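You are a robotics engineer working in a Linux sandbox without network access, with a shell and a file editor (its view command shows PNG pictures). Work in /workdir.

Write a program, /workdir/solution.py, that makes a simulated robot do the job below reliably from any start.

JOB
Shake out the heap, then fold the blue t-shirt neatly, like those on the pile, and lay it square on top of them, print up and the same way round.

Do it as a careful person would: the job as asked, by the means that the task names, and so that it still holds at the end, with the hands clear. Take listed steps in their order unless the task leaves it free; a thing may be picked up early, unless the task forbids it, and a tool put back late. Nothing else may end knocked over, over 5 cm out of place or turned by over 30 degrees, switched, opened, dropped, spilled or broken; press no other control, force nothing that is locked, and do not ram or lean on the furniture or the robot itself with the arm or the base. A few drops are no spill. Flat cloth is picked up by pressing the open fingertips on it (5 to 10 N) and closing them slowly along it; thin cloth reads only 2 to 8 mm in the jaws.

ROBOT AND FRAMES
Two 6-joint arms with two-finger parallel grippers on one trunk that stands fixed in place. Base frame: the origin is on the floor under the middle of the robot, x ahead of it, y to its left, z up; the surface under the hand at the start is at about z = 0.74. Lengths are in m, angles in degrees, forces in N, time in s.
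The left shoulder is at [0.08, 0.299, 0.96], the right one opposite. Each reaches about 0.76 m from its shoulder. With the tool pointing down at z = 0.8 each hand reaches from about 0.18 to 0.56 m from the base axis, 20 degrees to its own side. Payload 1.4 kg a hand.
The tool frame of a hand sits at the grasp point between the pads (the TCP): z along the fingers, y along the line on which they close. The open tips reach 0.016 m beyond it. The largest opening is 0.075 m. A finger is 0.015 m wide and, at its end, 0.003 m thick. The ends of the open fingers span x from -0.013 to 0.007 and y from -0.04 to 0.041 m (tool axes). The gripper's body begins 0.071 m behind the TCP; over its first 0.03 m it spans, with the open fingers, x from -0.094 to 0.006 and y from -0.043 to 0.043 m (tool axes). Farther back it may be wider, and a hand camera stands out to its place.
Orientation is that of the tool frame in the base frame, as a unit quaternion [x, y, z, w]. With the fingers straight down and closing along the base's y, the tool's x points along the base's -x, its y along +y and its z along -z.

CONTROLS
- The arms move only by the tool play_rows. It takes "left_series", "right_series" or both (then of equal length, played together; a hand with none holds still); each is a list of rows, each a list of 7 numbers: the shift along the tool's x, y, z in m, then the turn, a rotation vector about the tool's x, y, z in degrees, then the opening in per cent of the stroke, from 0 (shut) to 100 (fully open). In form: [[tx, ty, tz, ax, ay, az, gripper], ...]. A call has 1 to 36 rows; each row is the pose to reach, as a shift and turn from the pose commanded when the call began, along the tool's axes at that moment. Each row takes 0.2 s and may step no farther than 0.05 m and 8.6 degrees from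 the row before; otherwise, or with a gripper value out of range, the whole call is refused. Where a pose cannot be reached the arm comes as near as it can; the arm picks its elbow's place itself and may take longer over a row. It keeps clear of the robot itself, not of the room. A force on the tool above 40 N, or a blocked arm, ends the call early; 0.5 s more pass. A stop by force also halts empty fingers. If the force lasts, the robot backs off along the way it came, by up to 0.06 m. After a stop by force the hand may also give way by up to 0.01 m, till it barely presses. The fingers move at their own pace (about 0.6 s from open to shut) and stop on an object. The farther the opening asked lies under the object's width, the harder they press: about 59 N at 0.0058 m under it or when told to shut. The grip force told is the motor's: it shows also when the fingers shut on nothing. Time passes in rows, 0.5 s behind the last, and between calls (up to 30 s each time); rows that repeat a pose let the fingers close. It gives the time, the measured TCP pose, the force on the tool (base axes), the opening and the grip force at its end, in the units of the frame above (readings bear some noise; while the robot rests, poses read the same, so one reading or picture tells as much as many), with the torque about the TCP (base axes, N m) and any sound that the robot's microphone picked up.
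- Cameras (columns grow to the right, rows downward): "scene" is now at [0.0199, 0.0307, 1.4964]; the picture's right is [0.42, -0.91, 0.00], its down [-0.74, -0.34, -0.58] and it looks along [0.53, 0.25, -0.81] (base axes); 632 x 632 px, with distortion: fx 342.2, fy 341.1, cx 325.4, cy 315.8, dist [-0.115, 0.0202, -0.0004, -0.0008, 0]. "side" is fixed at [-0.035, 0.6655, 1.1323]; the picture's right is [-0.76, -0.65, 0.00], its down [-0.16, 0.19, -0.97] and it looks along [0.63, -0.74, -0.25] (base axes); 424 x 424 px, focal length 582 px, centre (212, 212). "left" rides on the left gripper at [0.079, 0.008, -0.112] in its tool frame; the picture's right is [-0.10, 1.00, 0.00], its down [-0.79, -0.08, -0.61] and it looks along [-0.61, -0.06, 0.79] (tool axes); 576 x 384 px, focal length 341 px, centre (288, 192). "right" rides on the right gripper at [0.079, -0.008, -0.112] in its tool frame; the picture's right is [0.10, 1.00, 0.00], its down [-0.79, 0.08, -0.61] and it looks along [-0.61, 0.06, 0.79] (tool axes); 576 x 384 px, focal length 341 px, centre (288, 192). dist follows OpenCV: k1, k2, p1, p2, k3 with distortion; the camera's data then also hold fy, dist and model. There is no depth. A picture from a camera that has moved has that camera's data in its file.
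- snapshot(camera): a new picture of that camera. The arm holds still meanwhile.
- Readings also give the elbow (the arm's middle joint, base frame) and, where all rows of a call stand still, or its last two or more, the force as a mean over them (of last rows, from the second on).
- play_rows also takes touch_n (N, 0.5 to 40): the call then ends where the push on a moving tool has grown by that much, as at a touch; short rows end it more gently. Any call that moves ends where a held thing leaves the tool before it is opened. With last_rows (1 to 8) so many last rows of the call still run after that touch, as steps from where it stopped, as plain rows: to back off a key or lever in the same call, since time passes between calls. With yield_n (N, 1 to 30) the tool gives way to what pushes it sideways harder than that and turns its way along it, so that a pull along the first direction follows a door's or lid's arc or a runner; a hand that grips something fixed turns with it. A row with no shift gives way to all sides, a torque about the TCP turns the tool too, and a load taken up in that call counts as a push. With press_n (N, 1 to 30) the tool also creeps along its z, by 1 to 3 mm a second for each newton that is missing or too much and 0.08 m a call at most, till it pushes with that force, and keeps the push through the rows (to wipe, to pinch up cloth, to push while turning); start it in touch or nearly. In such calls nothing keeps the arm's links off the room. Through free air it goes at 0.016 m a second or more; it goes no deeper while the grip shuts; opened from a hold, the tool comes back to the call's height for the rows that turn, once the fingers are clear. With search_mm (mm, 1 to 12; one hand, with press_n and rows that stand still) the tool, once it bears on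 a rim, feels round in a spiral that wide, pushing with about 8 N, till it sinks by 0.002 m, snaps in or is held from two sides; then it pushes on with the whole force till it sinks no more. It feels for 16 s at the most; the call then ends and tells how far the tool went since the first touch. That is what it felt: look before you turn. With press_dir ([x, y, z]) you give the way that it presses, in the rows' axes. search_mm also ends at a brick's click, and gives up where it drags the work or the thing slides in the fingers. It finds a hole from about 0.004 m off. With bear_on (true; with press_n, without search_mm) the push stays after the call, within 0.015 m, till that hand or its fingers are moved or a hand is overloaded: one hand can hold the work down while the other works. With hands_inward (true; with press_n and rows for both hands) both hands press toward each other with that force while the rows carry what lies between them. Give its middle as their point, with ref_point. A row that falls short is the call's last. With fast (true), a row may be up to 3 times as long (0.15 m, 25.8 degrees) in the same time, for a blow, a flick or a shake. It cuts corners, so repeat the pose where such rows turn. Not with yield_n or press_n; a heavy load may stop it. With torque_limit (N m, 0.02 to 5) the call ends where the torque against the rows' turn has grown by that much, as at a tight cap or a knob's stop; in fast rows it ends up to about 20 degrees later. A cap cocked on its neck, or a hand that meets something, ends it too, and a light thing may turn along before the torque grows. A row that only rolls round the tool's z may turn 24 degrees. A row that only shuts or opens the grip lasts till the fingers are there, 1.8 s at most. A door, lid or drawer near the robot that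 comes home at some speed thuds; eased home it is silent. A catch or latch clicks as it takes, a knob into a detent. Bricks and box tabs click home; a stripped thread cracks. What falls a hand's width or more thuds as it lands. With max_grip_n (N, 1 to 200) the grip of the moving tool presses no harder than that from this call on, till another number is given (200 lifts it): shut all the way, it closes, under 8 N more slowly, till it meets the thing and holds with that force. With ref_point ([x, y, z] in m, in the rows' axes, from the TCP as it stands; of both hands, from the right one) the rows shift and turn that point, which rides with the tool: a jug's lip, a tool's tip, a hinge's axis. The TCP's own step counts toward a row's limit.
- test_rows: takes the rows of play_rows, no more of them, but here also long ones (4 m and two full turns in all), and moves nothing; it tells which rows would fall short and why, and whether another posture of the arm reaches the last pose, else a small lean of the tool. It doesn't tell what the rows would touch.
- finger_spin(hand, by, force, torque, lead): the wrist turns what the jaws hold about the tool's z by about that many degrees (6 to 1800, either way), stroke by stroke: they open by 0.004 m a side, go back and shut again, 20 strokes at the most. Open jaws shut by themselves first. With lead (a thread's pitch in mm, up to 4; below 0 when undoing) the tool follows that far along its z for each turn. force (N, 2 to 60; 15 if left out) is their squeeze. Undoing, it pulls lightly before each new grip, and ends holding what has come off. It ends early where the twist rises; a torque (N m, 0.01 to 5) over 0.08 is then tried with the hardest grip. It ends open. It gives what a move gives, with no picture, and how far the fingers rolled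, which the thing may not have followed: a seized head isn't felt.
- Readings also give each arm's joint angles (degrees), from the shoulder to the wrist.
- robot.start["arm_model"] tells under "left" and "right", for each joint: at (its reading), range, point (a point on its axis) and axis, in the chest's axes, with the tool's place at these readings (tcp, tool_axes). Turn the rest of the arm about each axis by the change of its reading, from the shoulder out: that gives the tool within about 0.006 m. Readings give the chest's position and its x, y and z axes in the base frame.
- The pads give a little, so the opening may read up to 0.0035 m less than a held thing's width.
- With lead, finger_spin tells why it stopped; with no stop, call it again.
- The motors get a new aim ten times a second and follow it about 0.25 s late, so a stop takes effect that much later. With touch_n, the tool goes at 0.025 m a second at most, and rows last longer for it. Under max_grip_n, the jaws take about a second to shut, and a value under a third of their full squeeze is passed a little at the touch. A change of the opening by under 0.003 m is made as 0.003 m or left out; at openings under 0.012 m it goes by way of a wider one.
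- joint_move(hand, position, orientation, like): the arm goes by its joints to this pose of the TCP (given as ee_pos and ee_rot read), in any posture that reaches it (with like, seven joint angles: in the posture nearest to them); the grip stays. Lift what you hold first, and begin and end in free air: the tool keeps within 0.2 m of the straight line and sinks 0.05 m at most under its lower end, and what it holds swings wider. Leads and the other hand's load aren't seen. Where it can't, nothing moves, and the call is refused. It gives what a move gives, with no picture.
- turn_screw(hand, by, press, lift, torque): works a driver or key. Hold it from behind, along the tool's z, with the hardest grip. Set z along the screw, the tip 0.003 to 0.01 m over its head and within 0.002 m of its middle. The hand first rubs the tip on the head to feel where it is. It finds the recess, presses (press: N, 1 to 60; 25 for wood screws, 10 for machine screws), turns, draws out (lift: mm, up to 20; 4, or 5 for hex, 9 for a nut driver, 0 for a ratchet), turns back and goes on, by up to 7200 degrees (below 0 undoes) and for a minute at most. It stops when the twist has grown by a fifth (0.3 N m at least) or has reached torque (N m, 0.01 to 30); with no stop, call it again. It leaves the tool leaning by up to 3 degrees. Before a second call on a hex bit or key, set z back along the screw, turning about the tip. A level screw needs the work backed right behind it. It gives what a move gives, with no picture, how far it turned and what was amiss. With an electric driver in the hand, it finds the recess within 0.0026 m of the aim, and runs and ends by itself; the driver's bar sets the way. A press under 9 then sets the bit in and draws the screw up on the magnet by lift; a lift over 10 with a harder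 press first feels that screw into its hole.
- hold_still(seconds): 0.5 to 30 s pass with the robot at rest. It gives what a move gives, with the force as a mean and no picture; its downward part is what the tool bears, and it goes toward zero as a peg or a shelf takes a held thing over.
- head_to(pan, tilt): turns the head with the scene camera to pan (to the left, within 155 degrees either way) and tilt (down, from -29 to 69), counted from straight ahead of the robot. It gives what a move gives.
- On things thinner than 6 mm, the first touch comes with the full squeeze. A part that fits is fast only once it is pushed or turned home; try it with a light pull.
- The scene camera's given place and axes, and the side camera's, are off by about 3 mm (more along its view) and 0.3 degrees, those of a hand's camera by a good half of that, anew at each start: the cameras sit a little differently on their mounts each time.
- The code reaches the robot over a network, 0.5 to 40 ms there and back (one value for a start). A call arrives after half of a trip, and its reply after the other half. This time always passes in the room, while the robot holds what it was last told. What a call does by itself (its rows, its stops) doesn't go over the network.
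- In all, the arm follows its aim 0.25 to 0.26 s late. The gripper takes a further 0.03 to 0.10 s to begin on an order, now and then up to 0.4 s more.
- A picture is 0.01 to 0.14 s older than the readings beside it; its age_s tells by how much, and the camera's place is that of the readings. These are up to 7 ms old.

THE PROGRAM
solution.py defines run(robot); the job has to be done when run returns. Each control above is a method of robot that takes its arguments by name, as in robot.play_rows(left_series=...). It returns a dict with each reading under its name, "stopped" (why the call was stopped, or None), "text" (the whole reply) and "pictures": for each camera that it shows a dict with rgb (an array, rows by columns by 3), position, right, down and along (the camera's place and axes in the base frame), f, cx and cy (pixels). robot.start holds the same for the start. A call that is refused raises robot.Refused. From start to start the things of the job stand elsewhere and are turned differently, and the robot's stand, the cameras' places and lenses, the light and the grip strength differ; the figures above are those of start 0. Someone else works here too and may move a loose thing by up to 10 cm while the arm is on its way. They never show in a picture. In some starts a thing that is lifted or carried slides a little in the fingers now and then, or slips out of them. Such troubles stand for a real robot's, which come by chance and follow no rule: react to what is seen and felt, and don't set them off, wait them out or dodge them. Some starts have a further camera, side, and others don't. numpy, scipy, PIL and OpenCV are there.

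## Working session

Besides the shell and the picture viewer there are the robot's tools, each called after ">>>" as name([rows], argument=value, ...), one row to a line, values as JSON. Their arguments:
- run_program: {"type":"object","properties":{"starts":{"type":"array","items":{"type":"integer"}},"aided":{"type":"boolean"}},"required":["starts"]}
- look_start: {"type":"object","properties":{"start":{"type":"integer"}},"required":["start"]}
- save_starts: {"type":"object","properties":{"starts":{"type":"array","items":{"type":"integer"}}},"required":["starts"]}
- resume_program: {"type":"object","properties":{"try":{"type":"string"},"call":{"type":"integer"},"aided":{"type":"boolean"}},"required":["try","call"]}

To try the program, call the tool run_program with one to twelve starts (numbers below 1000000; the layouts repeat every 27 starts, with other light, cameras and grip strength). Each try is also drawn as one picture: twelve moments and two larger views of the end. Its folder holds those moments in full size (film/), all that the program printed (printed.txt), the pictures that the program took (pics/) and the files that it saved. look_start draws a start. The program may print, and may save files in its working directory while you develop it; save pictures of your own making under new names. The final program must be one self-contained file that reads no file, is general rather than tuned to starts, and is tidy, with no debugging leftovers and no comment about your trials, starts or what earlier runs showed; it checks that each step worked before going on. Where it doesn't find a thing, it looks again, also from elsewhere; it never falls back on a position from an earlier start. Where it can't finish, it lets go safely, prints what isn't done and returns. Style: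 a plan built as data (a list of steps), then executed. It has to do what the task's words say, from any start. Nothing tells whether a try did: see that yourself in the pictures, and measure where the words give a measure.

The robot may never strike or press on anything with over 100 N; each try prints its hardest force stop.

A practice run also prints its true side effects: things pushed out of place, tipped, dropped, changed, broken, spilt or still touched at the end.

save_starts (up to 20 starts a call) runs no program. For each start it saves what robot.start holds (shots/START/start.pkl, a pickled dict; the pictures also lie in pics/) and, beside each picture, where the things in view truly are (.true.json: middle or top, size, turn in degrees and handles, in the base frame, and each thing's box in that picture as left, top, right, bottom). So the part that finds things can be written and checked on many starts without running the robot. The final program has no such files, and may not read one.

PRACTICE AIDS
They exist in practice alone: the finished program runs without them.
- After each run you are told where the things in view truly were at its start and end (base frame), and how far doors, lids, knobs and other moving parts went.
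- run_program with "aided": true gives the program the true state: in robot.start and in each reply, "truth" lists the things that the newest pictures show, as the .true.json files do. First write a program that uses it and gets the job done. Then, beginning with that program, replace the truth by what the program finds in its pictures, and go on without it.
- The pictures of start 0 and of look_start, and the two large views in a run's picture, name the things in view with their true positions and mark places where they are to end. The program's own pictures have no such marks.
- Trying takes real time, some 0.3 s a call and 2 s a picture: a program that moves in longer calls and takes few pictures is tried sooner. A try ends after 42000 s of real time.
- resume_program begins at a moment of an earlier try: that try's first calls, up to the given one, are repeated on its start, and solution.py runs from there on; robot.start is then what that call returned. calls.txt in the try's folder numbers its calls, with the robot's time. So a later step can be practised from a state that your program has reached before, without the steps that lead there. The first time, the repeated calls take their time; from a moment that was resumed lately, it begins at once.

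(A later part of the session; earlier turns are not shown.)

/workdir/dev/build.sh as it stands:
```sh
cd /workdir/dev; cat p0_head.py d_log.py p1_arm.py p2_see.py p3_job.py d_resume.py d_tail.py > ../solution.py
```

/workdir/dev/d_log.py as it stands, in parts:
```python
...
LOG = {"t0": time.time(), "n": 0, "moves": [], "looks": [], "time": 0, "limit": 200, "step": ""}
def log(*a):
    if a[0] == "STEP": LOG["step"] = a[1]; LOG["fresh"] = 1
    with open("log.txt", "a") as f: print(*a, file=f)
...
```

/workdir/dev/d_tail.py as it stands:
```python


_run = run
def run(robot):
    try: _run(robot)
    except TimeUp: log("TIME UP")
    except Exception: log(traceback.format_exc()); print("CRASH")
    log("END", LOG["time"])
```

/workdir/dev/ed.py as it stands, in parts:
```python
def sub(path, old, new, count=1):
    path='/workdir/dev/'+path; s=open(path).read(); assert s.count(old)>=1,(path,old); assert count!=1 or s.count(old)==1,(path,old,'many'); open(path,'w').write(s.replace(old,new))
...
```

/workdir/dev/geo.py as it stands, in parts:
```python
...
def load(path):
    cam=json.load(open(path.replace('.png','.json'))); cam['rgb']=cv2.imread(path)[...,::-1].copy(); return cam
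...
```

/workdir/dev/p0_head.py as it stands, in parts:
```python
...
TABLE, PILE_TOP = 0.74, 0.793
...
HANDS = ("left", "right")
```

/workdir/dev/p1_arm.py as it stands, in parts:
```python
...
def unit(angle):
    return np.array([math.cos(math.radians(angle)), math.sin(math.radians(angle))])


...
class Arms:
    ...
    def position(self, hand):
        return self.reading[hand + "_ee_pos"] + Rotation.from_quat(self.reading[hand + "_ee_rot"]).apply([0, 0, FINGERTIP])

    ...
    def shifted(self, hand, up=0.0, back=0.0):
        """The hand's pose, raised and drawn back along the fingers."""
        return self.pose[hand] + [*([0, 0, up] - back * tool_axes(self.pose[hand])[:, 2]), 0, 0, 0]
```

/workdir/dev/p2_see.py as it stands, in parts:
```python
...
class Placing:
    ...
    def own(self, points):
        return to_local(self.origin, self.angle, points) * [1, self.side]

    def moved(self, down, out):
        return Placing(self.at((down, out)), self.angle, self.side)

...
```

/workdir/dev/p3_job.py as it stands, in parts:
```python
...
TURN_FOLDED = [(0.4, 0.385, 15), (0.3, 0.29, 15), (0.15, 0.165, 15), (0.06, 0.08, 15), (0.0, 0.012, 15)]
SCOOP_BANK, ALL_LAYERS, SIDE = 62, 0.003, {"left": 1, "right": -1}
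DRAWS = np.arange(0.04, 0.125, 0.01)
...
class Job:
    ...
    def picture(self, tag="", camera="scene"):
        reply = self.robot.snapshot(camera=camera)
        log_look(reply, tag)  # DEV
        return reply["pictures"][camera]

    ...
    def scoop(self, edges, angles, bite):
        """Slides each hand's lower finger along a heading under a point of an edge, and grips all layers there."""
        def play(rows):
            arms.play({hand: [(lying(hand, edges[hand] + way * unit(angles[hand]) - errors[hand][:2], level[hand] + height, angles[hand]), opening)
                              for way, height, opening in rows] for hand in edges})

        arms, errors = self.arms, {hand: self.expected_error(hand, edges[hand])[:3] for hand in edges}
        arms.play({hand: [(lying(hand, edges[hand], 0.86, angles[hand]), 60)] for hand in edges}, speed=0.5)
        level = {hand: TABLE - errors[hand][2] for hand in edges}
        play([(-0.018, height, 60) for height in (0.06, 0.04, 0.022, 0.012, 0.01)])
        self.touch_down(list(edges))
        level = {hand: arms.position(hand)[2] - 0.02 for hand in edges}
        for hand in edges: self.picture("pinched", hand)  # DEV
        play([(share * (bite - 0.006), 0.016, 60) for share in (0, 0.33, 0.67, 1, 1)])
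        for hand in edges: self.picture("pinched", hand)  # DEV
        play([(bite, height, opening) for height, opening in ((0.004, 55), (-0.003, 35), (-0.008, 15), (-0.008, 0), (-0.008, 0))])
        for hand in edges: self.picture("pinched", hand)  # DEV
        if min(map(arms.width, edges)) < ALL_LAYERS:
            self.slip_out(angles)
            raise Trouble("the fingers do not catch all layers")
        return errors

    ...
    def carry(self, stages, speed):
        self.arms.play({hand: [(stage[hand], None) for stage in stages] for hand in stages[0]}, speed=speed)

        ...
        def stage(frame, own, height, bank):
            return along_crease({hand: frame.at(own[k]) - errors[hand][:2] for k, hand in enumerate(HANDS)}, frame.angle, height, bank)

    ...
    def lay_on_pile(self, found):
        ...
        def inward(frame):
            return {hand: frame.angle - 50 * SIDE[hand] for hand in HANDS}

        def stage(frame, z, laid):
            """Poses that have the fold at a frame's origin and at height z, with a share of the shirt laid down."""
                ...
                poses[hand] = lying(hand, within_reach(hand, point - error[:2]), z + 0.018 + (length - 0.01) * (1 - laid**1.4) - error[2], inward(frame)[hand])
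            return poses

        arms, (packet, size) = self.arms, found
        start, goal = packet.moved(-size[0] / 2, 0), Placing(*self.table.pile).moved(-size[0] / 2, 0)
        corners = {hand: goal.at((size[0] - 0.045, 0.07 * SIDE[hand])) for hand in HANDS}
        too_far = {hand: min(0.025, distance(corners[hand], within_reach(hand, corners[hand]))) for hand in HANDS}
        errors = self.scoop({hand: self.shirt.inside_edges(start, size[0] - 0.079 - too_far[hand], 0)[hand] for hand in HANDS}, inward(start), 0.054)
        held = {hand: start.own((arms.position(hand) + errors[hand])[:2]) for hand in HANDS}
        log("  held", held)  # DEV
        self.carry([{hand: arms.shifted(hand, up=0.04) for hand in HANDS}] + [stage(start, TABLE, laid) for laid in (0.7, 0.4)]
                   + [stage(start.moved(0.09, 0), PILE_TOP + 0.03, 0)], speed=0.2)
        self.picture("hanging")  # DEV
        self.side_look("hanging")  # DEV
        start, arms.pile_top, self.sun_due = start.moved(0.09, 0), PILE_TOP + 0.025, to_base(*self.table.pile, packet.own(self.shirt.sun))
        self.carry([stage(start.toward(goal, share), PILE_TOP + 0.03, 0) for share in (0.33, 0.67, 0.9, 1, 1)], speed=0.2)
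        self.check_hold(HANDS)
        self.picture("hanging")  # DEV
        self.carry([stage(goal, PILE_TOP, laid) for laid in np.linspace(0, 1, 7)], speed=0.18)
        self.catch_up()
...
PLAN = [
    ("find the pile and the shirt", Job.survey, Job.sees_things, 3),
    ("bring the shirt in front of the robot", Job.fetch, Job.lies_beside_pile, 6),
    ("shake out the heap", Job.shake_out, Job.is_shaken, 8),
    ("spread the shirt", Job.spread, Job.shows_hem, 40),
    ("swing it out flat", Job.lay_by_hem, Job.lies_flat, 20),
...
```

View /workdir/tmp/a.jpg

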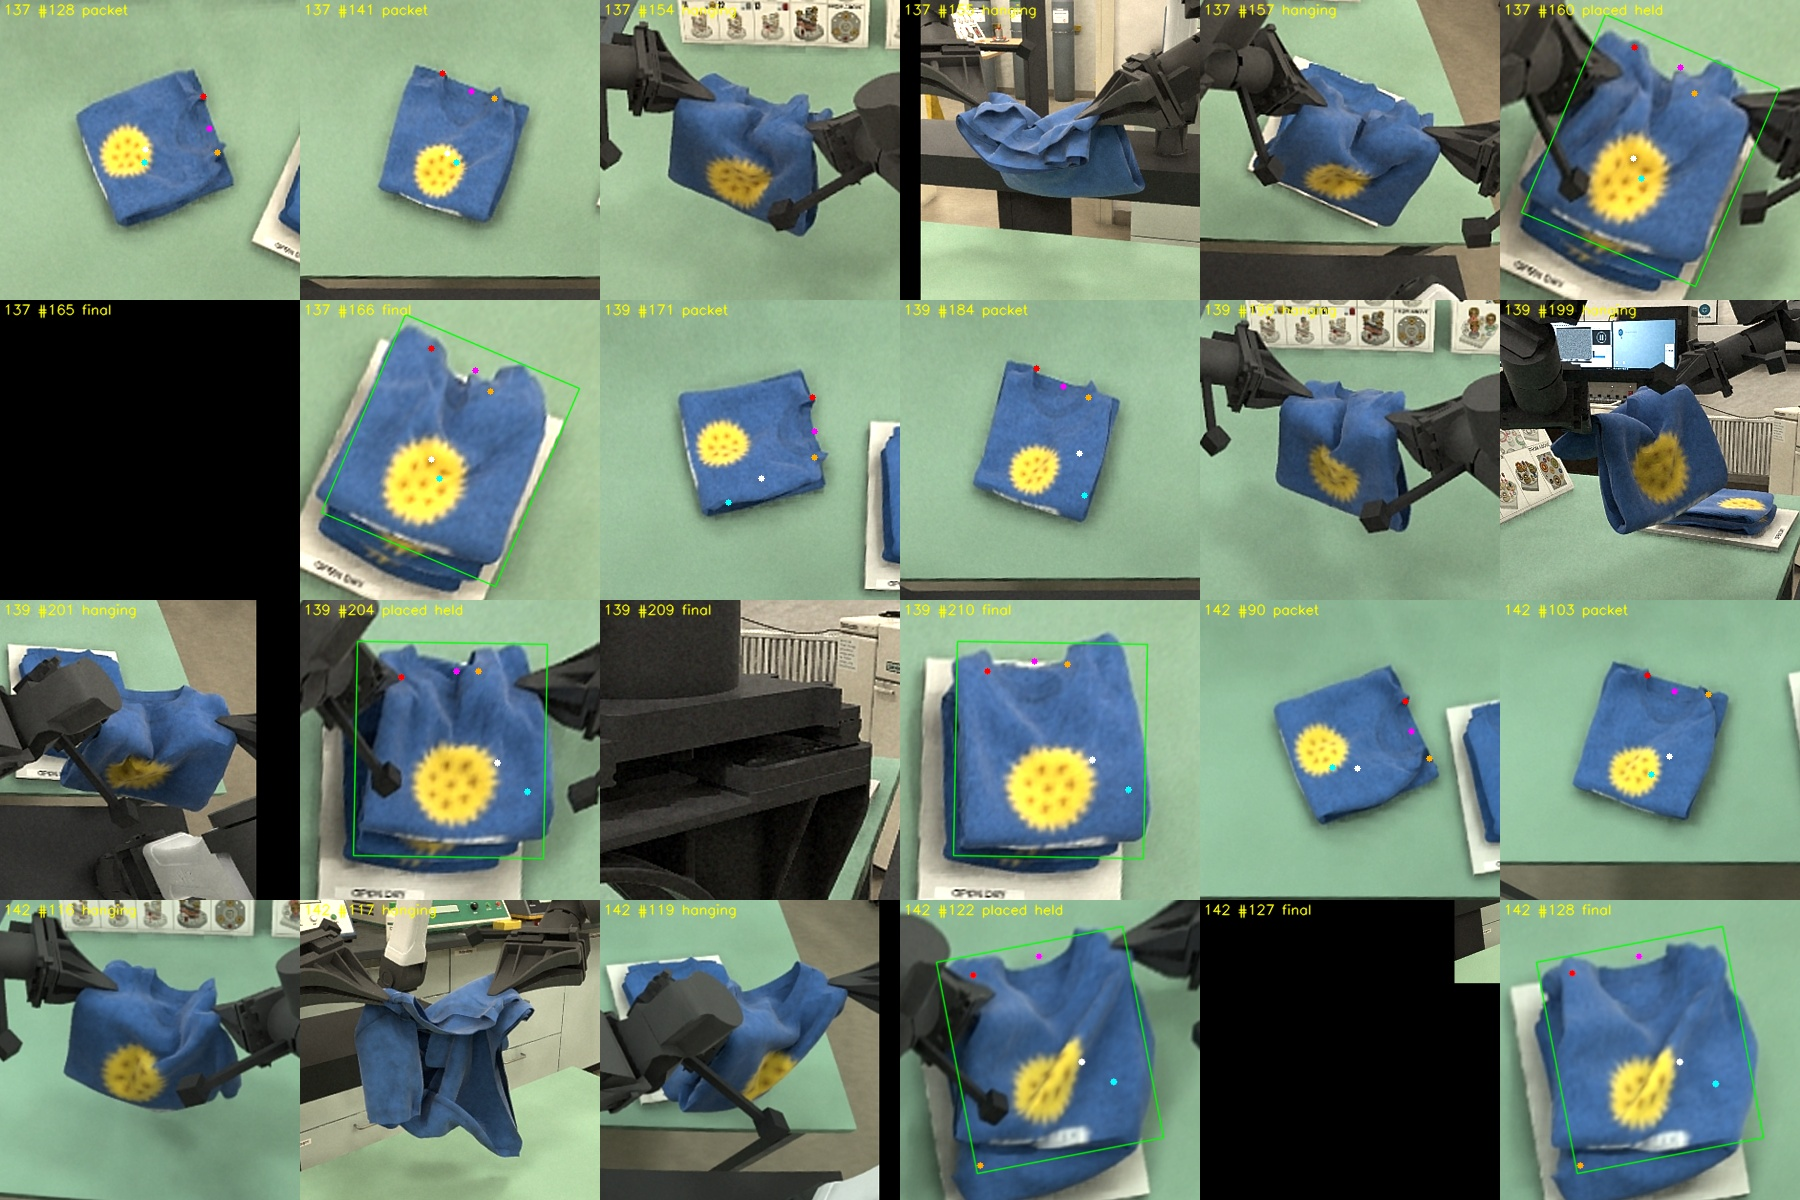

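```bash
cd /workdir; for f in dev/p3_flap_old.py dev/p3_side_old.py dev/p3_shoulder_old.py dev/p3_017_old.py dev/p3_018_old.py dev/p3_020_old.py dev/p3_022_old.py dev/p3_026_old.py dev/p3_027_old.py; do echo "== $f"; grep -A1 -E "def (lay_on_pile|stack|put_on|fold_in_half|fold_onto|place|carry_to|lay_on|fold_on)" $f | grep -E '"""|def ' | cut -c1-190; done; ls runs | sed 's/_start.*//' | sort | uniq -c | tr '\n' ' '; ls dev; cat dev/NOTES* 2>/dev/null | head -50
```

```text
== dev/p3_flap_old.py
    def placed(point):
        def place(out=0.22, z=1.2, tilt=70):
        def place(down, height, tilt=8, towards=self.folding.angle, yaws=None):
    def lay_on_pile(self):
        """Lifts the folded shirt by its fold, turns its face up and draws it onto the pile."""
== dev/p3_side_old.py
    def placed(point):
        def place(span, out=0.22, z=1.22, tilt=70):
        def place(span, out=0.1, z=1.23, tilt=70):
    def lay_on_pile(self):
        """Lifts the folded shirt by its fold, turns its face up and draws it onto the pile."""
== dev/p3_shoulder_old.py
    def placed(point):
        def place(out=0.22, z=1.2, tilt=70):
        def place(down, z, tilt):
    def lay_on_pile(self):
        """Lifts the folded shirt by its fold, turns its face up and draws it onto the pile."""
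== dev/p3_017_old.py
    def placed(point):
        def place(down, height, tilt=8, towards=self.flat.angle, yaws=None):
        def place(frame, out, height, bank):
    def lay_on_pile(self):
        """Lifts the strip across its middle, so that the lower half falls behind, and draws it onto the pile."""
== dev/p3_018_old.py
    def placed(point):
        def place(down, height, tilt=8, towards=self.flat.angle, yaws=None):
        def place(frame, left, right, height, bank):
    def lay_on_pile(self):
        """Lifts the strip across its middle, so that the lower half falls behind, and draws it onto the pile."""
== dev/p3_020_old.py
    def placed(point):
        def place(down, height, tilt=8, towards=self.flat.angle, yaws=None):
        def place(frame, left, right, height, bank):
    def lay_on_pile(self):
        """Lifts the strip across its middle, so that the lower half falls behind, and draws it onto the pile."""
== dev/p3_022_old.py
    def placed(point):
        def place(down, height, tilt=8, towards=self.flat.angle, yaws=None):
        def place(frame, out, height, bank):
    def fold_in_half(self):
        """Takes the shoulders, draws the strip taut by them and lays them on the corners of the hem."""
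    def lay_on_pile(self):
        """Lifts the packet by the corners of its collar edge and draws it onto the pile."""
== dev/p3_026_old.py
    def placed(point):
        def place(down, height, tilt=8, towards=self.flat.angle, yaws=None):
        def place(frame, out, height, bank):
    def fold_in_half(self):
        """Takes the shoulders, draws the strip taut by them and lays them on the corners of the hem."""
    def lay_on_pile(self):
        """Lifts the folded shirt by its sides, next to the collar, and draws it onto the pile."""
== dev/p3_027_old.py
    def placed(point):
        def place(down, height, tilt=8, towards=self.flat.angle, yaws=None):
        def place(frame, out, height, bank):
    def fold_in_half(self):
        """Takes the shoulders, draws the strip taut by them and lays them on the corners of the hem."""
    def lay_on_pile(self):
        """Lifts the folded shirt by its sides, next to the collar, and draws it onto the pile."""
      1 003       3 004      12 005       4 006       1 007       1 008      12 009      12 010      12 011       1 012       1 013       1 014       1 015      12 016      12 017       1 018       1 019       1 020       1 021       1 022       1 023       1 024       1 025       1 026      12 027      12 028 all.py
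brief.sh
build.sh
buildx.sh
chain.py
col.py
d_exp1.py
d_exp2.py
d_log.py
d_resume.py
d_tail.py
e1.py
e2.py
e3.py
e4.py
e5.py
ed.py
fin.py
geo.py
grid.py
hands.py
ik.py
keep.sh
kin.py
lab.py
lib0.py
mock.py
mock2.py
mont.py
p0_head.py
p1_026_old.py
p1_027_old.py
p1_arm.py
p1_five_old.py
p1_old.py
p2_027_old.py
p2_old.py
p2_see.py
p3_017_old.py
p3_018_old.py
p3_020_old.py
p3_022_old.py
p3_026_old.py
p3_027_old.py
p3_flap_old.py
p3_job.py
p3_shoulder_old.py
p3_side_old.py
piles.pkl
pinches.py
scoops.py
seq.py
short.sh
sights.py
steps.py
tops.py
touch.py
vis0.py
x_swing.py
```

```bash
cd /workdir; S=420 C=4 python3 dev/all.py 028 "packet,hanging,placed held,placed held:hand,final" 143; grep -n -A60 "STEP lay it" runs/028_start143/log.txt | cut -c1-170 | grep -v LOOK | tail -48
```

```text
365:STEP lay it on the pile t 209.1
366-  #131 t=211.8 real=2548 rows=7
367-      l [0.558 0.267 0.86 ] y21 t0 b-62 err=[ 0 -2 -2] F=[-9 -5  1] w=45.6
368-      r [0.481 0.062 0.86 ] y-59 t0 b62 err=[-8 -5  1] F=[-4 -4  3] w=45.0
369-  #132 t=213.6 real=2549 rows=6
370-      l [0.552 0.282 0.755] y21 t0 b-62 err=[-3 -3  8] F=[-10  -5   5] w=45.4
371-      r [0.467 0.05  0.75 ] y-59 t0 b62 err=[-2  1 14] F=[-6 -5  8] w=44.8
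372-  #133 t=214.3 real=2550 rows=1
373-      l [0.552 0.282 0.748] y21 t0 b-62 err=[-3 -3 15] F=[-10  -5   7] w=45.2
374-      r [0.467 0.05  0.743] y-59 t0 b62 err=[ 1  3 21] F=[-7 -6 11] w=44.8
377-  #136 t=216.0 real=2573 rows=5
378-      l [0.576 0.22  0.759] y21 t0 b-62 err=[ 2 11  6] F=[4 6 2] w=45.4
379-      r [0.523 0.085 0.76 ] y-59 t0 b62 err=[-1  5 14] F=[-6 -3  5] w=45.0
382-  #139 t=218.3 real=2627 rows=5
383-      l [0.578 0.214 0.735] y21 t0 b-62 err=[ 0  2 14] F=[-8 -2  6] w=4.4
384-      r [0.529 0.088 0.736] y-59 t0 b62 err=[ 0  7 17] F=[-4 -2  7] w=4.4
387-  held {'left': array([0.201, 0.071]), 'right': array([ 0.193, -0.061])}
388-  #142 t=221.2 real=2709 rows=11
389-      l [0.454 0.259 1.038] y21 t0 b-62 err=[  3   2 -16] F=[ 0  0 -1] w=4.4
390-      r [0.413 0.134 1.024] y-59 t0 b62 err=[ 2  5 -9] F=[ 0 -1 -3] w=4.4
393-  #145 t=224.6 real=2779 rows=14
394-      l [ 0.544 -0.148  1.038] y73 t0 b-62 err=[-4  2  2] F=[-7  9 -4] w=4.4
395-      r [ 0.618 -0.259  1.024] y-19 t12 b68 err=[-3  1  3] F=[-6  2 -1] w=4.4
397-  #147 t=228.1 real=2853 rows=13 gap=0.058
398-      l [ 0.729 -0.026  0.816] y73 t0 b-62 err=[-1  1  9] F=[-13   5   3] w=4.4
399-      r [ 0.797 -0.142  0.826] y-37 t30 b68 err=[-5  1  3] F=[-14  -2   4] w=4.4
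400-  #148 t=228.9 real=2877 rows=1 gap=0.056
401-      l [ 0.73  -0.027  0.816] y73 t0 b-62 err=[ 1 -1 14] F=[-14   6   4] w=4.4
402-      r [ 0.801 -0.143  0.826] y-43 t30 b68 err=[-2 -2 -3] F=[ 9 -1 -1] w=4.4
406-  #152 t=230.5 real=2933 rows=5 gap=0.056
407-      l [ 0.653 -0.004  0.876] y73 t0 b-62 err=[  1   3 -21] F=[ 8 -4 -2] w=33.4
408-      r [ 0.792 -0.222  0.886] y-43 t30 b68 err=[  7  -9 -15] F=[13  0 -2] w=33.4
409-  #153 t=232.8 real=2957 rows=8
410-      l [0.17  0.55  0.965] y60 t5 b0 err=[ 7  2 -8] F=[-2 -5 -3] w=36.4
411-      r [ 0.17  -0.55   0.965] y-60 t5 b0 err=[ 8  4 -3] F=[-1  5 -2] w=36.4
414-  stack [-0.024  0.001] [0.018 0.018] sun 0.0071 [ 0.019 -0.003]
415-END 232.8
```

View /workdir/tmp/a.jpg

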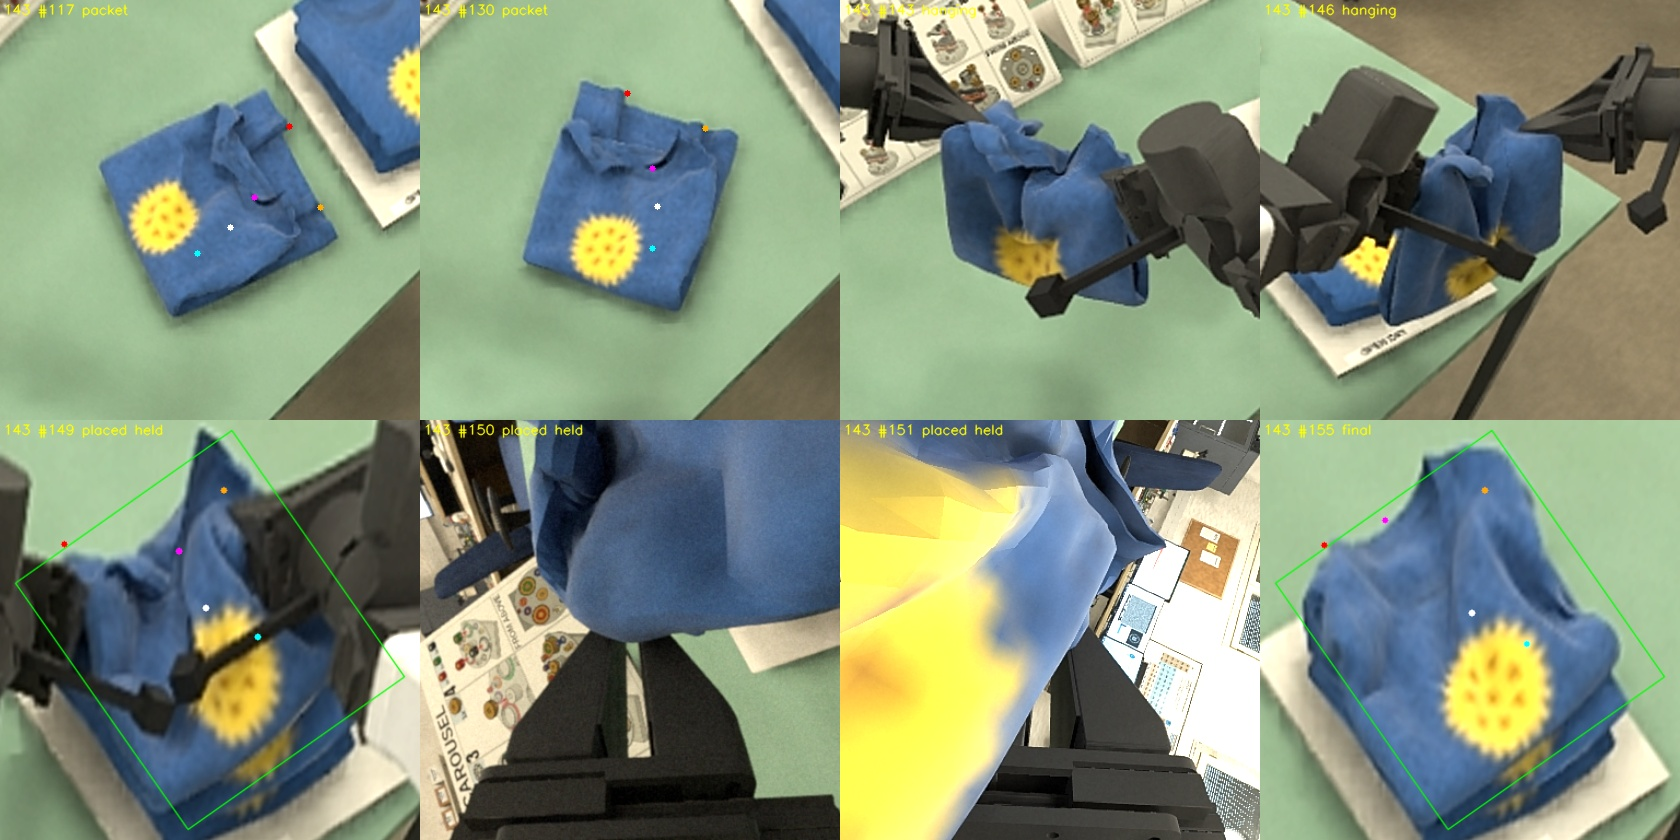

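```bash
cd /workdir; cp dev/p3_job.py dev/p3_028_old.py; cp dev/p1_arm.py dev/p1_028_old.py; cp dev/p2_see.py dev/p2_028_old.py; cat > /tmp/e.py <<'EOF'
exec(open('/workdir/dev/ed.py').read())
f='/workdir/dev/p3_job.py'
sub(f,"play([(share * (bite - 0.006), 0.016, 60) for share in (0, 0.33, 0.67, 1, 1)])","play([(share * (bite - 0.006), 0.005, 60) for share in (0, 0.33, 0.67, 1, 1)])")
sub(f,"((0.004, 55), (-0.003, 35),","((0.0, 55), (-0.005, 35),")
sub(f,"""        held = {hand: start.own((arms.position(hand) + errors[hand])[:2]) for hand in HANDS}
""","""        held = {hand: start.own((arms.position(hand) + errors[hand])[:2] - PUSHED_IN * unit(inward(start)[hand])) for hand in HANDS}
""")
sub(f,"""self.carry([{hand: arms.shifted(hand, up=0.04) for hand in HANDS}] + [stage(start, TABLE, laid) for laid in (0.7, 0.4)]
                   + [stage(start.moved(0.09, 0), PILE_TOP + 0.03, 0)], speed=0.2)""","""self.carry([stage(start, TABLE, laid) for laid in (1, 1)], speed=0.2)  # DEV
        self.picture("hanging")  # DEV
        self.carry([stage(start, TABLE, laid) for laid in (1, 0.7, 0.4)] + [stage(start.moved(0.09, 0), PILE_TOP + 0.03, 0)], speed=0.2)""")
sub(f,"SCOOP_BANK, ALL_LAYERS, SIDE = 62, 0.003, ","SCOOP_BANK, ALL_LAYERS, PUSHED_IN, SIDE = 62, 0.003, 0.027, ")
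EOF
python3 /tmp/e.py; cat dev/ed.py; sh dev/build.sh; cat dev/all.py; cat dev/keep.sh
```

```text
def sub(path, old, new, count=1):
    path='/workdir/dev/'+path; s=open(path).read(); assert s.count(old)>=1,(path,old); assert count!=1 or s.count(old)==1,(path,old,'many'); open(path,'w').write(s.replace(old,new))
def between(path, a, b, new):
    path='/workdir/dev/'+path; s=open(path).read(); i=s.index(a); j=s.index(b,i) if b else len(s); open(path,'w').write(s[:i]+new+s[j:])
"""all.py RUN starts: the last stages, one row per try"""
exec(open('/workdir/dev/fin.py').read().split("if __name__")[0])
tags=sys.argv[2].split(','); S=int(os.environ.get('S',300)); ims=[]
for run in sys.argv[3:]:
    d='/workdir/runs/'+(run if '_' in run else sys.argv[1]+'_start'+run); P=pile_truth(d)
    for l,p in looks(d):
        tag=l['tag']; name=p.split('_')[-1][:-4]
        if (tag if name=='scene' else tag+':'+('side' if name=='side' else 'hand')) not in tags: continue
        cam=load(p); t=[t for t in (l['truth'] or []) if t['name']=='blue t-shirt']
        if name in HANDS: im=cv2.resize(cam['rgb'][:,96:480],(S,S),interpolation=cv2.INTER_AREA)
        elif name=='side' or tag in('hanging','draping'): im=crop(cam,t[0]['centre'] if t else [*(P[0]+0.12*unit(P[1])),0.95] if tag=='hanging' else [*P[0],0.8],0.3 if tag=='draping' else 0.2,S)[0]
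        else:
            c,half,z=(P[0],0.17,0.812) if tag in('final','placed held') else (t[0]['centre'] if t else [0.44,0.1],0.27 if tag!='flat' else 0.31,0.748)
            cv=Canvas(cam,(c[0]-half,c[0]+half),(c[1]-half,c[1]+half),2*half/S,z); 
            if tag in('final','placed held'): cv.line(to_base(*P,np.array([[1,1],[1,-1],[-1,-1],[-1,1]])*FOLDED/2),(0,190,0),True)
            cv.truth(l); im=cv2.resize(cv.im,(S,S))
        im=np.clip(im*1.35,0,255).astype(np.uint8); cv2.putText(im,f"{run} #{l['n']} {tag}",(3,14),0,0.45,(255,255,0),1,cv2.LINE_AA); ims.append(im)
sheet(ims,min(len(ims),int(os.environ.get('C',6))))
# keep.sh RUN : copies the pictures of a batch aside
for d in /workdir/runs/$1_start*; do n=$(basename $d); mkdir -p /workdir/keep/$n; cp -r $d/pics $d/looks.pkl $d/log.txt /workdir/keep/$n/; done
python3 - $1 <<'P'
import sys,shutil; sys.path.insert(0,'/workdir/dev')
from tops import *
os.makedirs('/workdir/keep/survey',exist_ok=True)
for d in rundirs(sys.argv[1]):
    st=int(d.split('start')[-1])%27
    for l,p in looks(d):
        if l['tag']=='survey':
            shutil.copy(p,f'/workdir/keep/survey/{st}.png'); shutil.copy(p[:-3]+'json',f'/workdir/keep/survey/{st}.json')
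PTraceback (most recent call last):
  File "/tmp/e.py", line 3, in <module>
    sub(f,"play([(share * (bite - 0.006), 0.016, 60) for share in (0, 0.33, 0.67, 1, 1)])","play([(share * (bite - 0.006), 0.005, 60) for share in (0, 0.33, 0.67, 1, 1)])")
    ~~~^^^^^^^^^^^^^^^^^^^^^^^^^^^^^^^^^^^^^^^^^^^^^^^^^^^^^^^^^^^^^^^^^^^^^^^^^^^^^^^^^^^^^^^^^^^^^^^^^^^^^^^^^^^^^^^^^^^^^^^^^^^^^^^^^^^^^^^^^^^^^^^^^^^^^^^^^^^^^^^^^^^^^
  File "<string>", line 2, in sub
FileNotFoundError: [Errno 2] No such file or directory: '/workdir/dev//workdir/dev/p3_job.py'
```

>>> resume_program(try="028_start142", call=103, aided=true)

```text
start 142: the program ran to its end; ended at 189 s after 30 calls; force stops 0; side effects: none; picture: runs/029_start142/film.png
truly, at the start (base frame, m): blue t-shirt middle [0.52, 0.311, 0.775], its own corners (two of the hem, then the upper outer ends) [[0.525, 0.391, 0.742], [0.543, 0.316, 0.741], [0.422, 0.294, 0.741], [0.593, 0.372, 0.743]], the middle of its top edge [0.467, 0.22, 0.741], 17% lying open; folded blue t-shirt middle [0.476, -0.274, 0.783], turned -79.0 degrees; folded blue t-shirt middle [0.469, -0.27, 0.762], turned -82.0 degrees; shirt board middle [0.465, -0.275, 0.746], turned -80.0 degrees
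truly, at the end (base frame, m): blue t-shirt middle [0.466, -0.271, 0.809], its own corners (two of the hem, then the upper outer ends) [[0.574, -0.208, 0.795], [0.604, -0.316, 0.804], [0.431, -0.292, 0.806], [0.445, -0.3, 0.814]], the middle of its top edge [0.576, -0.262, 0.808], 26% lying open; folded blue t-shirt middle [0.476, -0.274, 0.783], turned -79.0 degrees
```

```bash
cd /workdir; sed -i "s#f='/workdir/dev/p3_job.py'#f='p3_job.py'#" /tmp/e.py; python3 /tmp/e.py && sh dev/build.sh && grep -c PUSHED_IN solution.py; grep -E "located" runs/028_start142/log.txt
```

```text
2
  located [2. 6. 2.] [-0.2 -2.1  0.3] cost 78 [375, 62, 0]
  located [-12.  -8.  -6.] [ 1.2  4.5 -1.7] cost 85 [260, 0, 0]
  located [0. 5. 3.] [-1.1 -2.  -1.8] cost 79 [216]
  located [ -1.  -3. -13.] [ 0.6  4.2 -2.6] cost 136 [382]
  located [1. 5. 4.] [-1.8 -0.1 -0.1] cost 12 [250]
  located [2. 0. 1.] [-1.4  1.3  1.3] cost 14 [276]
  located [ 3. -8. -4.] [ 0.3  4.9 -2.6] cost 11 [300]
  located [2. 6. 2.] [-0.3 -0.4  0.8] cost 14 [184]
  located [  9.  -3. -10.] [-2.3  5.2 -2. ] cost 10 [178]
```

```bash
cd /workdir; cat > dev/seen.py <<'EOF'
"""seen.py TRY CALL: records the reading errors sighted up to a call, for resumes"""
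import sys,pickle,re,json,os,numpy as np,math
from scipy.spatial.transform import Rotation
d='/workdir/runs/'+sys.argv[1]; call=int(sys.argv[2])
looks={l['n']:l for l in pickle.load(open(d+'/looks.pkl','rb'))}
calls=open(d+'/calls.txt').read().split('\n')
seen={'left':[],'right':[]}; n=None
for line in open(d+'/log.txt'):
    m=re.match(r'\s*#(\d+) LOOK',line)
    if m: n=int(m[1])
    if n and n>call: break
    if line.startswith('  located'):
        a,b=[np.array(x.split(),float) for x in re.findall(r'\[([^\]]*)\]',line)[:2]]
        c=[c for c in calls if re.match(r'\s*%d\b'%n,c)][0]; hand='left' if 'left' in c else 'right'
        tip=np.array(looks[n]['r'][hand+'_ee_pos'])[:2]-[0.06,0.3 if hand=='left' else -0.3]
        seen[hand].append(Rotation.from_euler('z',math.atan2(tip[1],tip[0])).inv().apply([a/1000,np.radians(b)]).ravel().round(4).tolist())
open('/workdir/dev/seen_now.py','w').write('\nSEEN = '+repr(seen)+'\n'); print(seen)
EOF
head -5 runs/028_start142/calls.txt; grep -n snapshot runs/028_start142/calls.txt | tail -12; cat dev/build.sh
```

```text
1 2.0 s play_rows
2 2.7 s joint_move
3 3.5 s joint_move
4 4.8 s head_to
5 4.8 s snapshot
110:110 165.4 s snapshot
111:111 165.4 s snapshot
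113:113 172.1 s snapshot
114:114 172.1 s snapshot
116:116 174.9 s snapshot
117:117 175.0 s snapshot
119:119 178.4 s snapshot
122:122 182.4 s snapshot
123:123 182.5 s snapshot
124:124 182.5 s snapshot
127:127 186.3 s snapshot
128:128 186.3 s snapshot
cd /workdir/dev; cat p0_head.py d_log.py p1_arm.py p2_see.py p3_job.py d_resume.py d_tail.py > ../solution.py
```

```bash
cd /workdir; cat dev/tops.py | head -40; cat > dev/seen.py <<'EOF'
"""seen.py TRY CALL: records the reading errors sighted up to a call, for resumes"""
import sys,pickle,re,json,os,numpy as np,math
sys.path.insert(0,'/workdir/dev')
from tops import looks as looks_of
from scipy.spatial.transform import Rotation
d='/workdir/runs/'+sys.argv[1]; call=int(sys.argv[2])
looks={l['n']:(l,p) for l,p in looks_of(d)}
seen={'left':[],'right':[]}; n=None
for line in open(d+'/log.txt'):
    m=re.match(r'\s*#(\d+) LOOK',line)
    if m: n=int(m[1])
    if n and n>call: break
    if line.startswith('  located'):
        a,b=[np.array(x.split(),float) for x in re.findall(r'\[([^\]]*)\]',line)[:2]]
        hand=looks[n][1].split('_')[-1][:-4]
        tip=np.array(looks[n][0]['r'][hand+'_ee_pos'])[:2]-[0.06,0.3 if hand=='left' else -0.3]
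        seen[hand].append(Rotation.from_euler('z',math.atan2(tip[1],tip[0])).inv().apply([a/1000,np.radians(b)]).ravel().round(4).tolist())
open('/workdir/dev/seen_now.py','w').write('\nSEEN = '+repr(seen)+'\n'); print({h:np.median(v,axis=0).round(3) if v else None for h,v in seen.items()})
os.system('sh /workdir/dev/build.sh')
EOF
sed -i 's/d_resume.py/seen_now.py d_resume.py/' dev/build.sh
cat > dev/d_resume.py <<'EOF'


def resume(job):
    LOG["limit"] = job.arms.reading["time"]
    job.hem_toward, job.shaken, job.layings = job.flat.angle, True, 1
    for hand in HANDS: job.errors_seen[hand] += [np.array(e) for e in SEEN[hand]]
    return len(PLAN) - 2
EOF
python3 dev/seen.py 028_start142 103
```

```text
import sys,glob,pickle,os,re
sys.path.insert(0,'/workdir/dev')
from geo import *
def looks(d):
    L=pickle.load(open(d+'/looks.pkl','rb')); P=sorted(p for p in glob.glob(d+'/pics/*.png') if not os.path.basename(p).startswith('000_'))
    return [(l,p) for l,p in zip(L,P[len(P)-len(L):])]
def tile(d,l,p,res=0.0024,xr=(0.14,0.86),yr=(-0.22,0.62),marks=True):
    im=top(load(p),xr=xr,yr=yr,res=res,grid=False,z=0.745)
    px=lambda q:(int((yr[1]-q[1])/res),int((xr[1]-q[0])/res))
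    t=[t for t in (l['truth'] or []) if t['name']=='blue t-shirt']
    if t and marks and 'own_corners' in t[0]:
        for q,c in zip(t[0]['own_corners']+[t[0]['neck']],[(255,0,0),(255,128,0),(0,255,255),(255,255,255),(255,0,255)]): cv2.circle(im,px(q),3,c,-1)
    cv2.putText(im,f"{d.split('start')[-1]} #{l['n']} {l['tag']}",(3,14),0,0.5,(255,255,0),1,cv2.LINE_AA)
    return im
def sheet(ims,cols,out='/workdir/tmp/a.jpg'):
    h,w=max(i.shape[0] for i in ims),max(i.shape[1] for i in ims); W=np.zeros((h*((len(ims)+cols-1)//cols),w*cols,3),np.uint8)
    for j,i in enumerate(ims): W[h*(j//cols):h*(j//cols)+i.shape[0],w*(j%cols):w*(j%cols)+i.shape[1]]=i
    save(out,W)
def rundirs(pat): return sorted(glob.glob('/workdir/runs/'+pat+'*'),key=lambda d:[int(x) for x in re.findall(r'\d+',d)])
if __name__=='__main__':
    res=float(sys.argv[4]) if len(sys.argv)>4 else 0.0028
    ims=[tile(d,l,p,res) for d in rundirs(sys.argv[1]) for l,p in looks(d) if re.fullmatch(sys.argv[2],l['tag']) and 'scene' in p]
    sheet(ims,int(sys.argv[3]))Traceback (most recent call last):
  File "/workdir/dev/seen.py", line 16, in <module>
    tip=np.array(looks[n][0]['r'][hand+'_ee_pos'])[:2]-[0.06,0.3 if hand=='left' else -0.3]
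                 ~~~~~~~~~~~~~~~~^^^^^^^^^^^^^^^^
KeyError: 'left_ee_pos'
```

```bash
cd /workdir; python3 - <<'EOF'
exec(open('/workdir/dev/ed.py').read())
sub('seen.py',"looks[n][0]['r'][hand+'_ee_pos']","[m for m in moves if m['n']<n][-1]['r'][hand+'_ee_pos']")
sub('seen.py',"seen={","moves=pickle.load(open(d+'/moves.pkl','rb')); seen={")
EOF
python3 dev/seen.py 028_start142 103 && python3 -c "import ast;ast.parse(open('/workdir/solution.py').read())" && grep -c SEEN solution.py
```

```text
{'left': array([ 0.002,  0.005,  0.002, -0.007, -0.009,  0.005]), 'right': array([-0.002, -0.005, -0.008,  0.056,  0.066, -0.04 ])}
2
```

>>> resume_program(try="028_start142", call=103, aided=true)

```text
start 142: the program ran to its end; ended at 190 s after 32 calls; force stops 0; side effects: none; picture: runs/030_start142/film.png
truly, at the start (base frame, m): blue t-shirt middle [0.52, 0.311, 0.775], its own corners (two of the hem, then the upper outer ends) [[0.525, 0.391, 0.742], [0.543, 0.316, 0.741], [0.422, 0.294, 0.741], [0.593, 0.372, 0.743]], the middle of its top edge [0.467, 0.22, 0.741], 17% lying open; folded blue t-shirt middle [0.476, -0.274, 0.783], turned -79.0 degrees; folded blue t-shirt middle [0.469, -0.27, 0.762], turned -82.0 degrees; shirt board middle [0.465, -0.275, 0.746], turned -80.0 degrees
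truly, at the end (base frame, m): blue t-shirt middle [0.457, -0.282, 0.808], its own corners (two of the hem, then the upper outer ends) [[0.559, -0.22, 0.801], [0.594, -0.336, 0.807], [0.429, -0.303, 0.806], [0.443, -0.308, 0.812]], the middle of its top edge [0.558, -0.279, 0.8], 28% lying open; folded blue t-shirt middle [0.476, -0.274, 0.783], turned -79.0 degrees; folded blue t-shirt middle [0.469, -0.27, 0.762], turned -82.0 degrees; shirt board middle [0.465, -0.275, 0.746], turned -80.0 degrees
```

```bash
cd /workdir; S=420 C=4 python3 dev/all.py 030 "hanging,hanging:side,placed held,final" 029_start142 142; grep -A70 "STEP lay it" runs/030_start142/log.txt | cut -c1-170 | grep -v LOOK | tail -42
```

```text
STEP lay it on the pile t 159.9
  #6 t=163.7 real=5 rows=7
      l [0.543 0.214 0.86 ] y22 t0 b-62 err=[-11   1  -8] F=[-3 -2 -1] w=45.0
      r [0.476 0.003 0.86 ] y-58 t0 b62 err=[-21  -9 -19] F=[-1  0  0] w=44.7
  #7 t=165.5 real=6 rows=6
      l [0.535 0.226 0.748] y22 t0 b-62 err=[-6 -3 13] F=[-8 -1  6] w=45.0
      r [ 0.461 -0.003  0.756] y-58 t0 b62 err=[-3 -2 13] F=[-8 -5 11] w=44.5
  #8 t=166.2 real=7 rows=1
      l [0.535 0.226 0.741] y22 t0 b-62 err=[-6 -4 20] F=[-9 -2  8] w=44.7
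      r [ 0.461 -0.003  0.749] y-58 t0 b62 err=[ 0  0 20] F=[-9 -6 11] w=44.5
  #11 t=167.9 real=15 rows=5
      l [0.56  0.165 0.746] y22 t0 b-62 err=[ 1 10 14] F=[-8  4  6] w=45.0
      r [0.517 0.032 0.754] y-58 t0 b62 err=[ 4 -1 16] F=[-6 -4  6] w=44.5
  #14 t=174.3 real=104 rows=5
      l [0.562 0.16  0.733] y22 t0 b-62 err=[ 2  4 13] F=[-8  0  5] w=7.7
      r [0.522 0.035 0.741] y-58 t0 b62 err=[ 3 -1 13] F=[-3 -4  6] w=7.0
  held {'left': array([0.178, 0.094]), 'right': array([ 0.18, -0.09])}
  #17 t=175.4 real=119 rows=2
      l [0.553 0.188 0.756] y22 t0 b-62 err=[ 0 -7 -8] F=[ 8 -1 -4] w=7.7
      r [0.502 0.02  0.764] y-58 t0 b62 err=[ 1  1 -6] F=[ 4  3 -5] w=7.0
  #19 t=178.2 real=156 rows=11
      l [0.451 0.221 1.007] y22 t0 b-62 err=[  3   1 -11] F=[-1 -2 -2] w=7.5
      r [0.397 0.053 1.017] y-58 t0 b62 err=[0 9 1] F=[ 0  3 -3] w=7.0
  #22 t=181.7 real=195 rows=14
      l [ 0.315 -0.215  1.007] y52 t0 b-62 err=[-2  0  5] F=[-1  6 -1] w=7.5
      r [ 0.36  -0.392  1.017] y-34 t6 b62 err=[-4  7 -2] F=[-2  6 -2] w=7.0
  #24 t=184.9 real=240 rows=13
      l [ 0.51  -0.176  0.809] y52 t0 b-62 err=[-7 -1  5] F=[-5  4  2] w=7.5
      r [ 0.556 -0.351  0.817] y-28 t0 b62 err=[-8  6  0] F=[-9  8  1] w=7.0
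  #25 t=185.7 real=249 rows=1
      l [ 0.516 -0.175  0.809] y52 t0 b-62 err=[-7 -7 14] F=[-4  2  3] w=7.5
      r [ 0.564 -0.357  0.817] y-28 t0 b62 err=[-2  6  3] F=[-10   8   2] w=7.0
  #29 t=187.3 real=269 rows=5
      l [ 0.454 -0.126  0.869] y52 t0 b-62 err=[ 5  0 -8] F=[ 5 -4  0] w=33.5
      r [ 0.526 -0.427  0.877] y-34 t0 b62 err=[ -4   1 -19] F=[ 6 -8 -2] w=34.0
  #30 t=189.5 real=274 rows=8
      l [0.17  0.55  0.965] y60 t5 b0 err=[13  2 -1] F=[-2  0 -2] w=36.5
      r [ 0.17  -0.55   0.965] y-60 t5 b0 err=[13  0 -2] F=[ 2 -5  2] w=37.0
  stack [-0.019 -0.019] [-0.019  0.018] sun 0.0062 [-0.006 -0.009]
END 189.5
```

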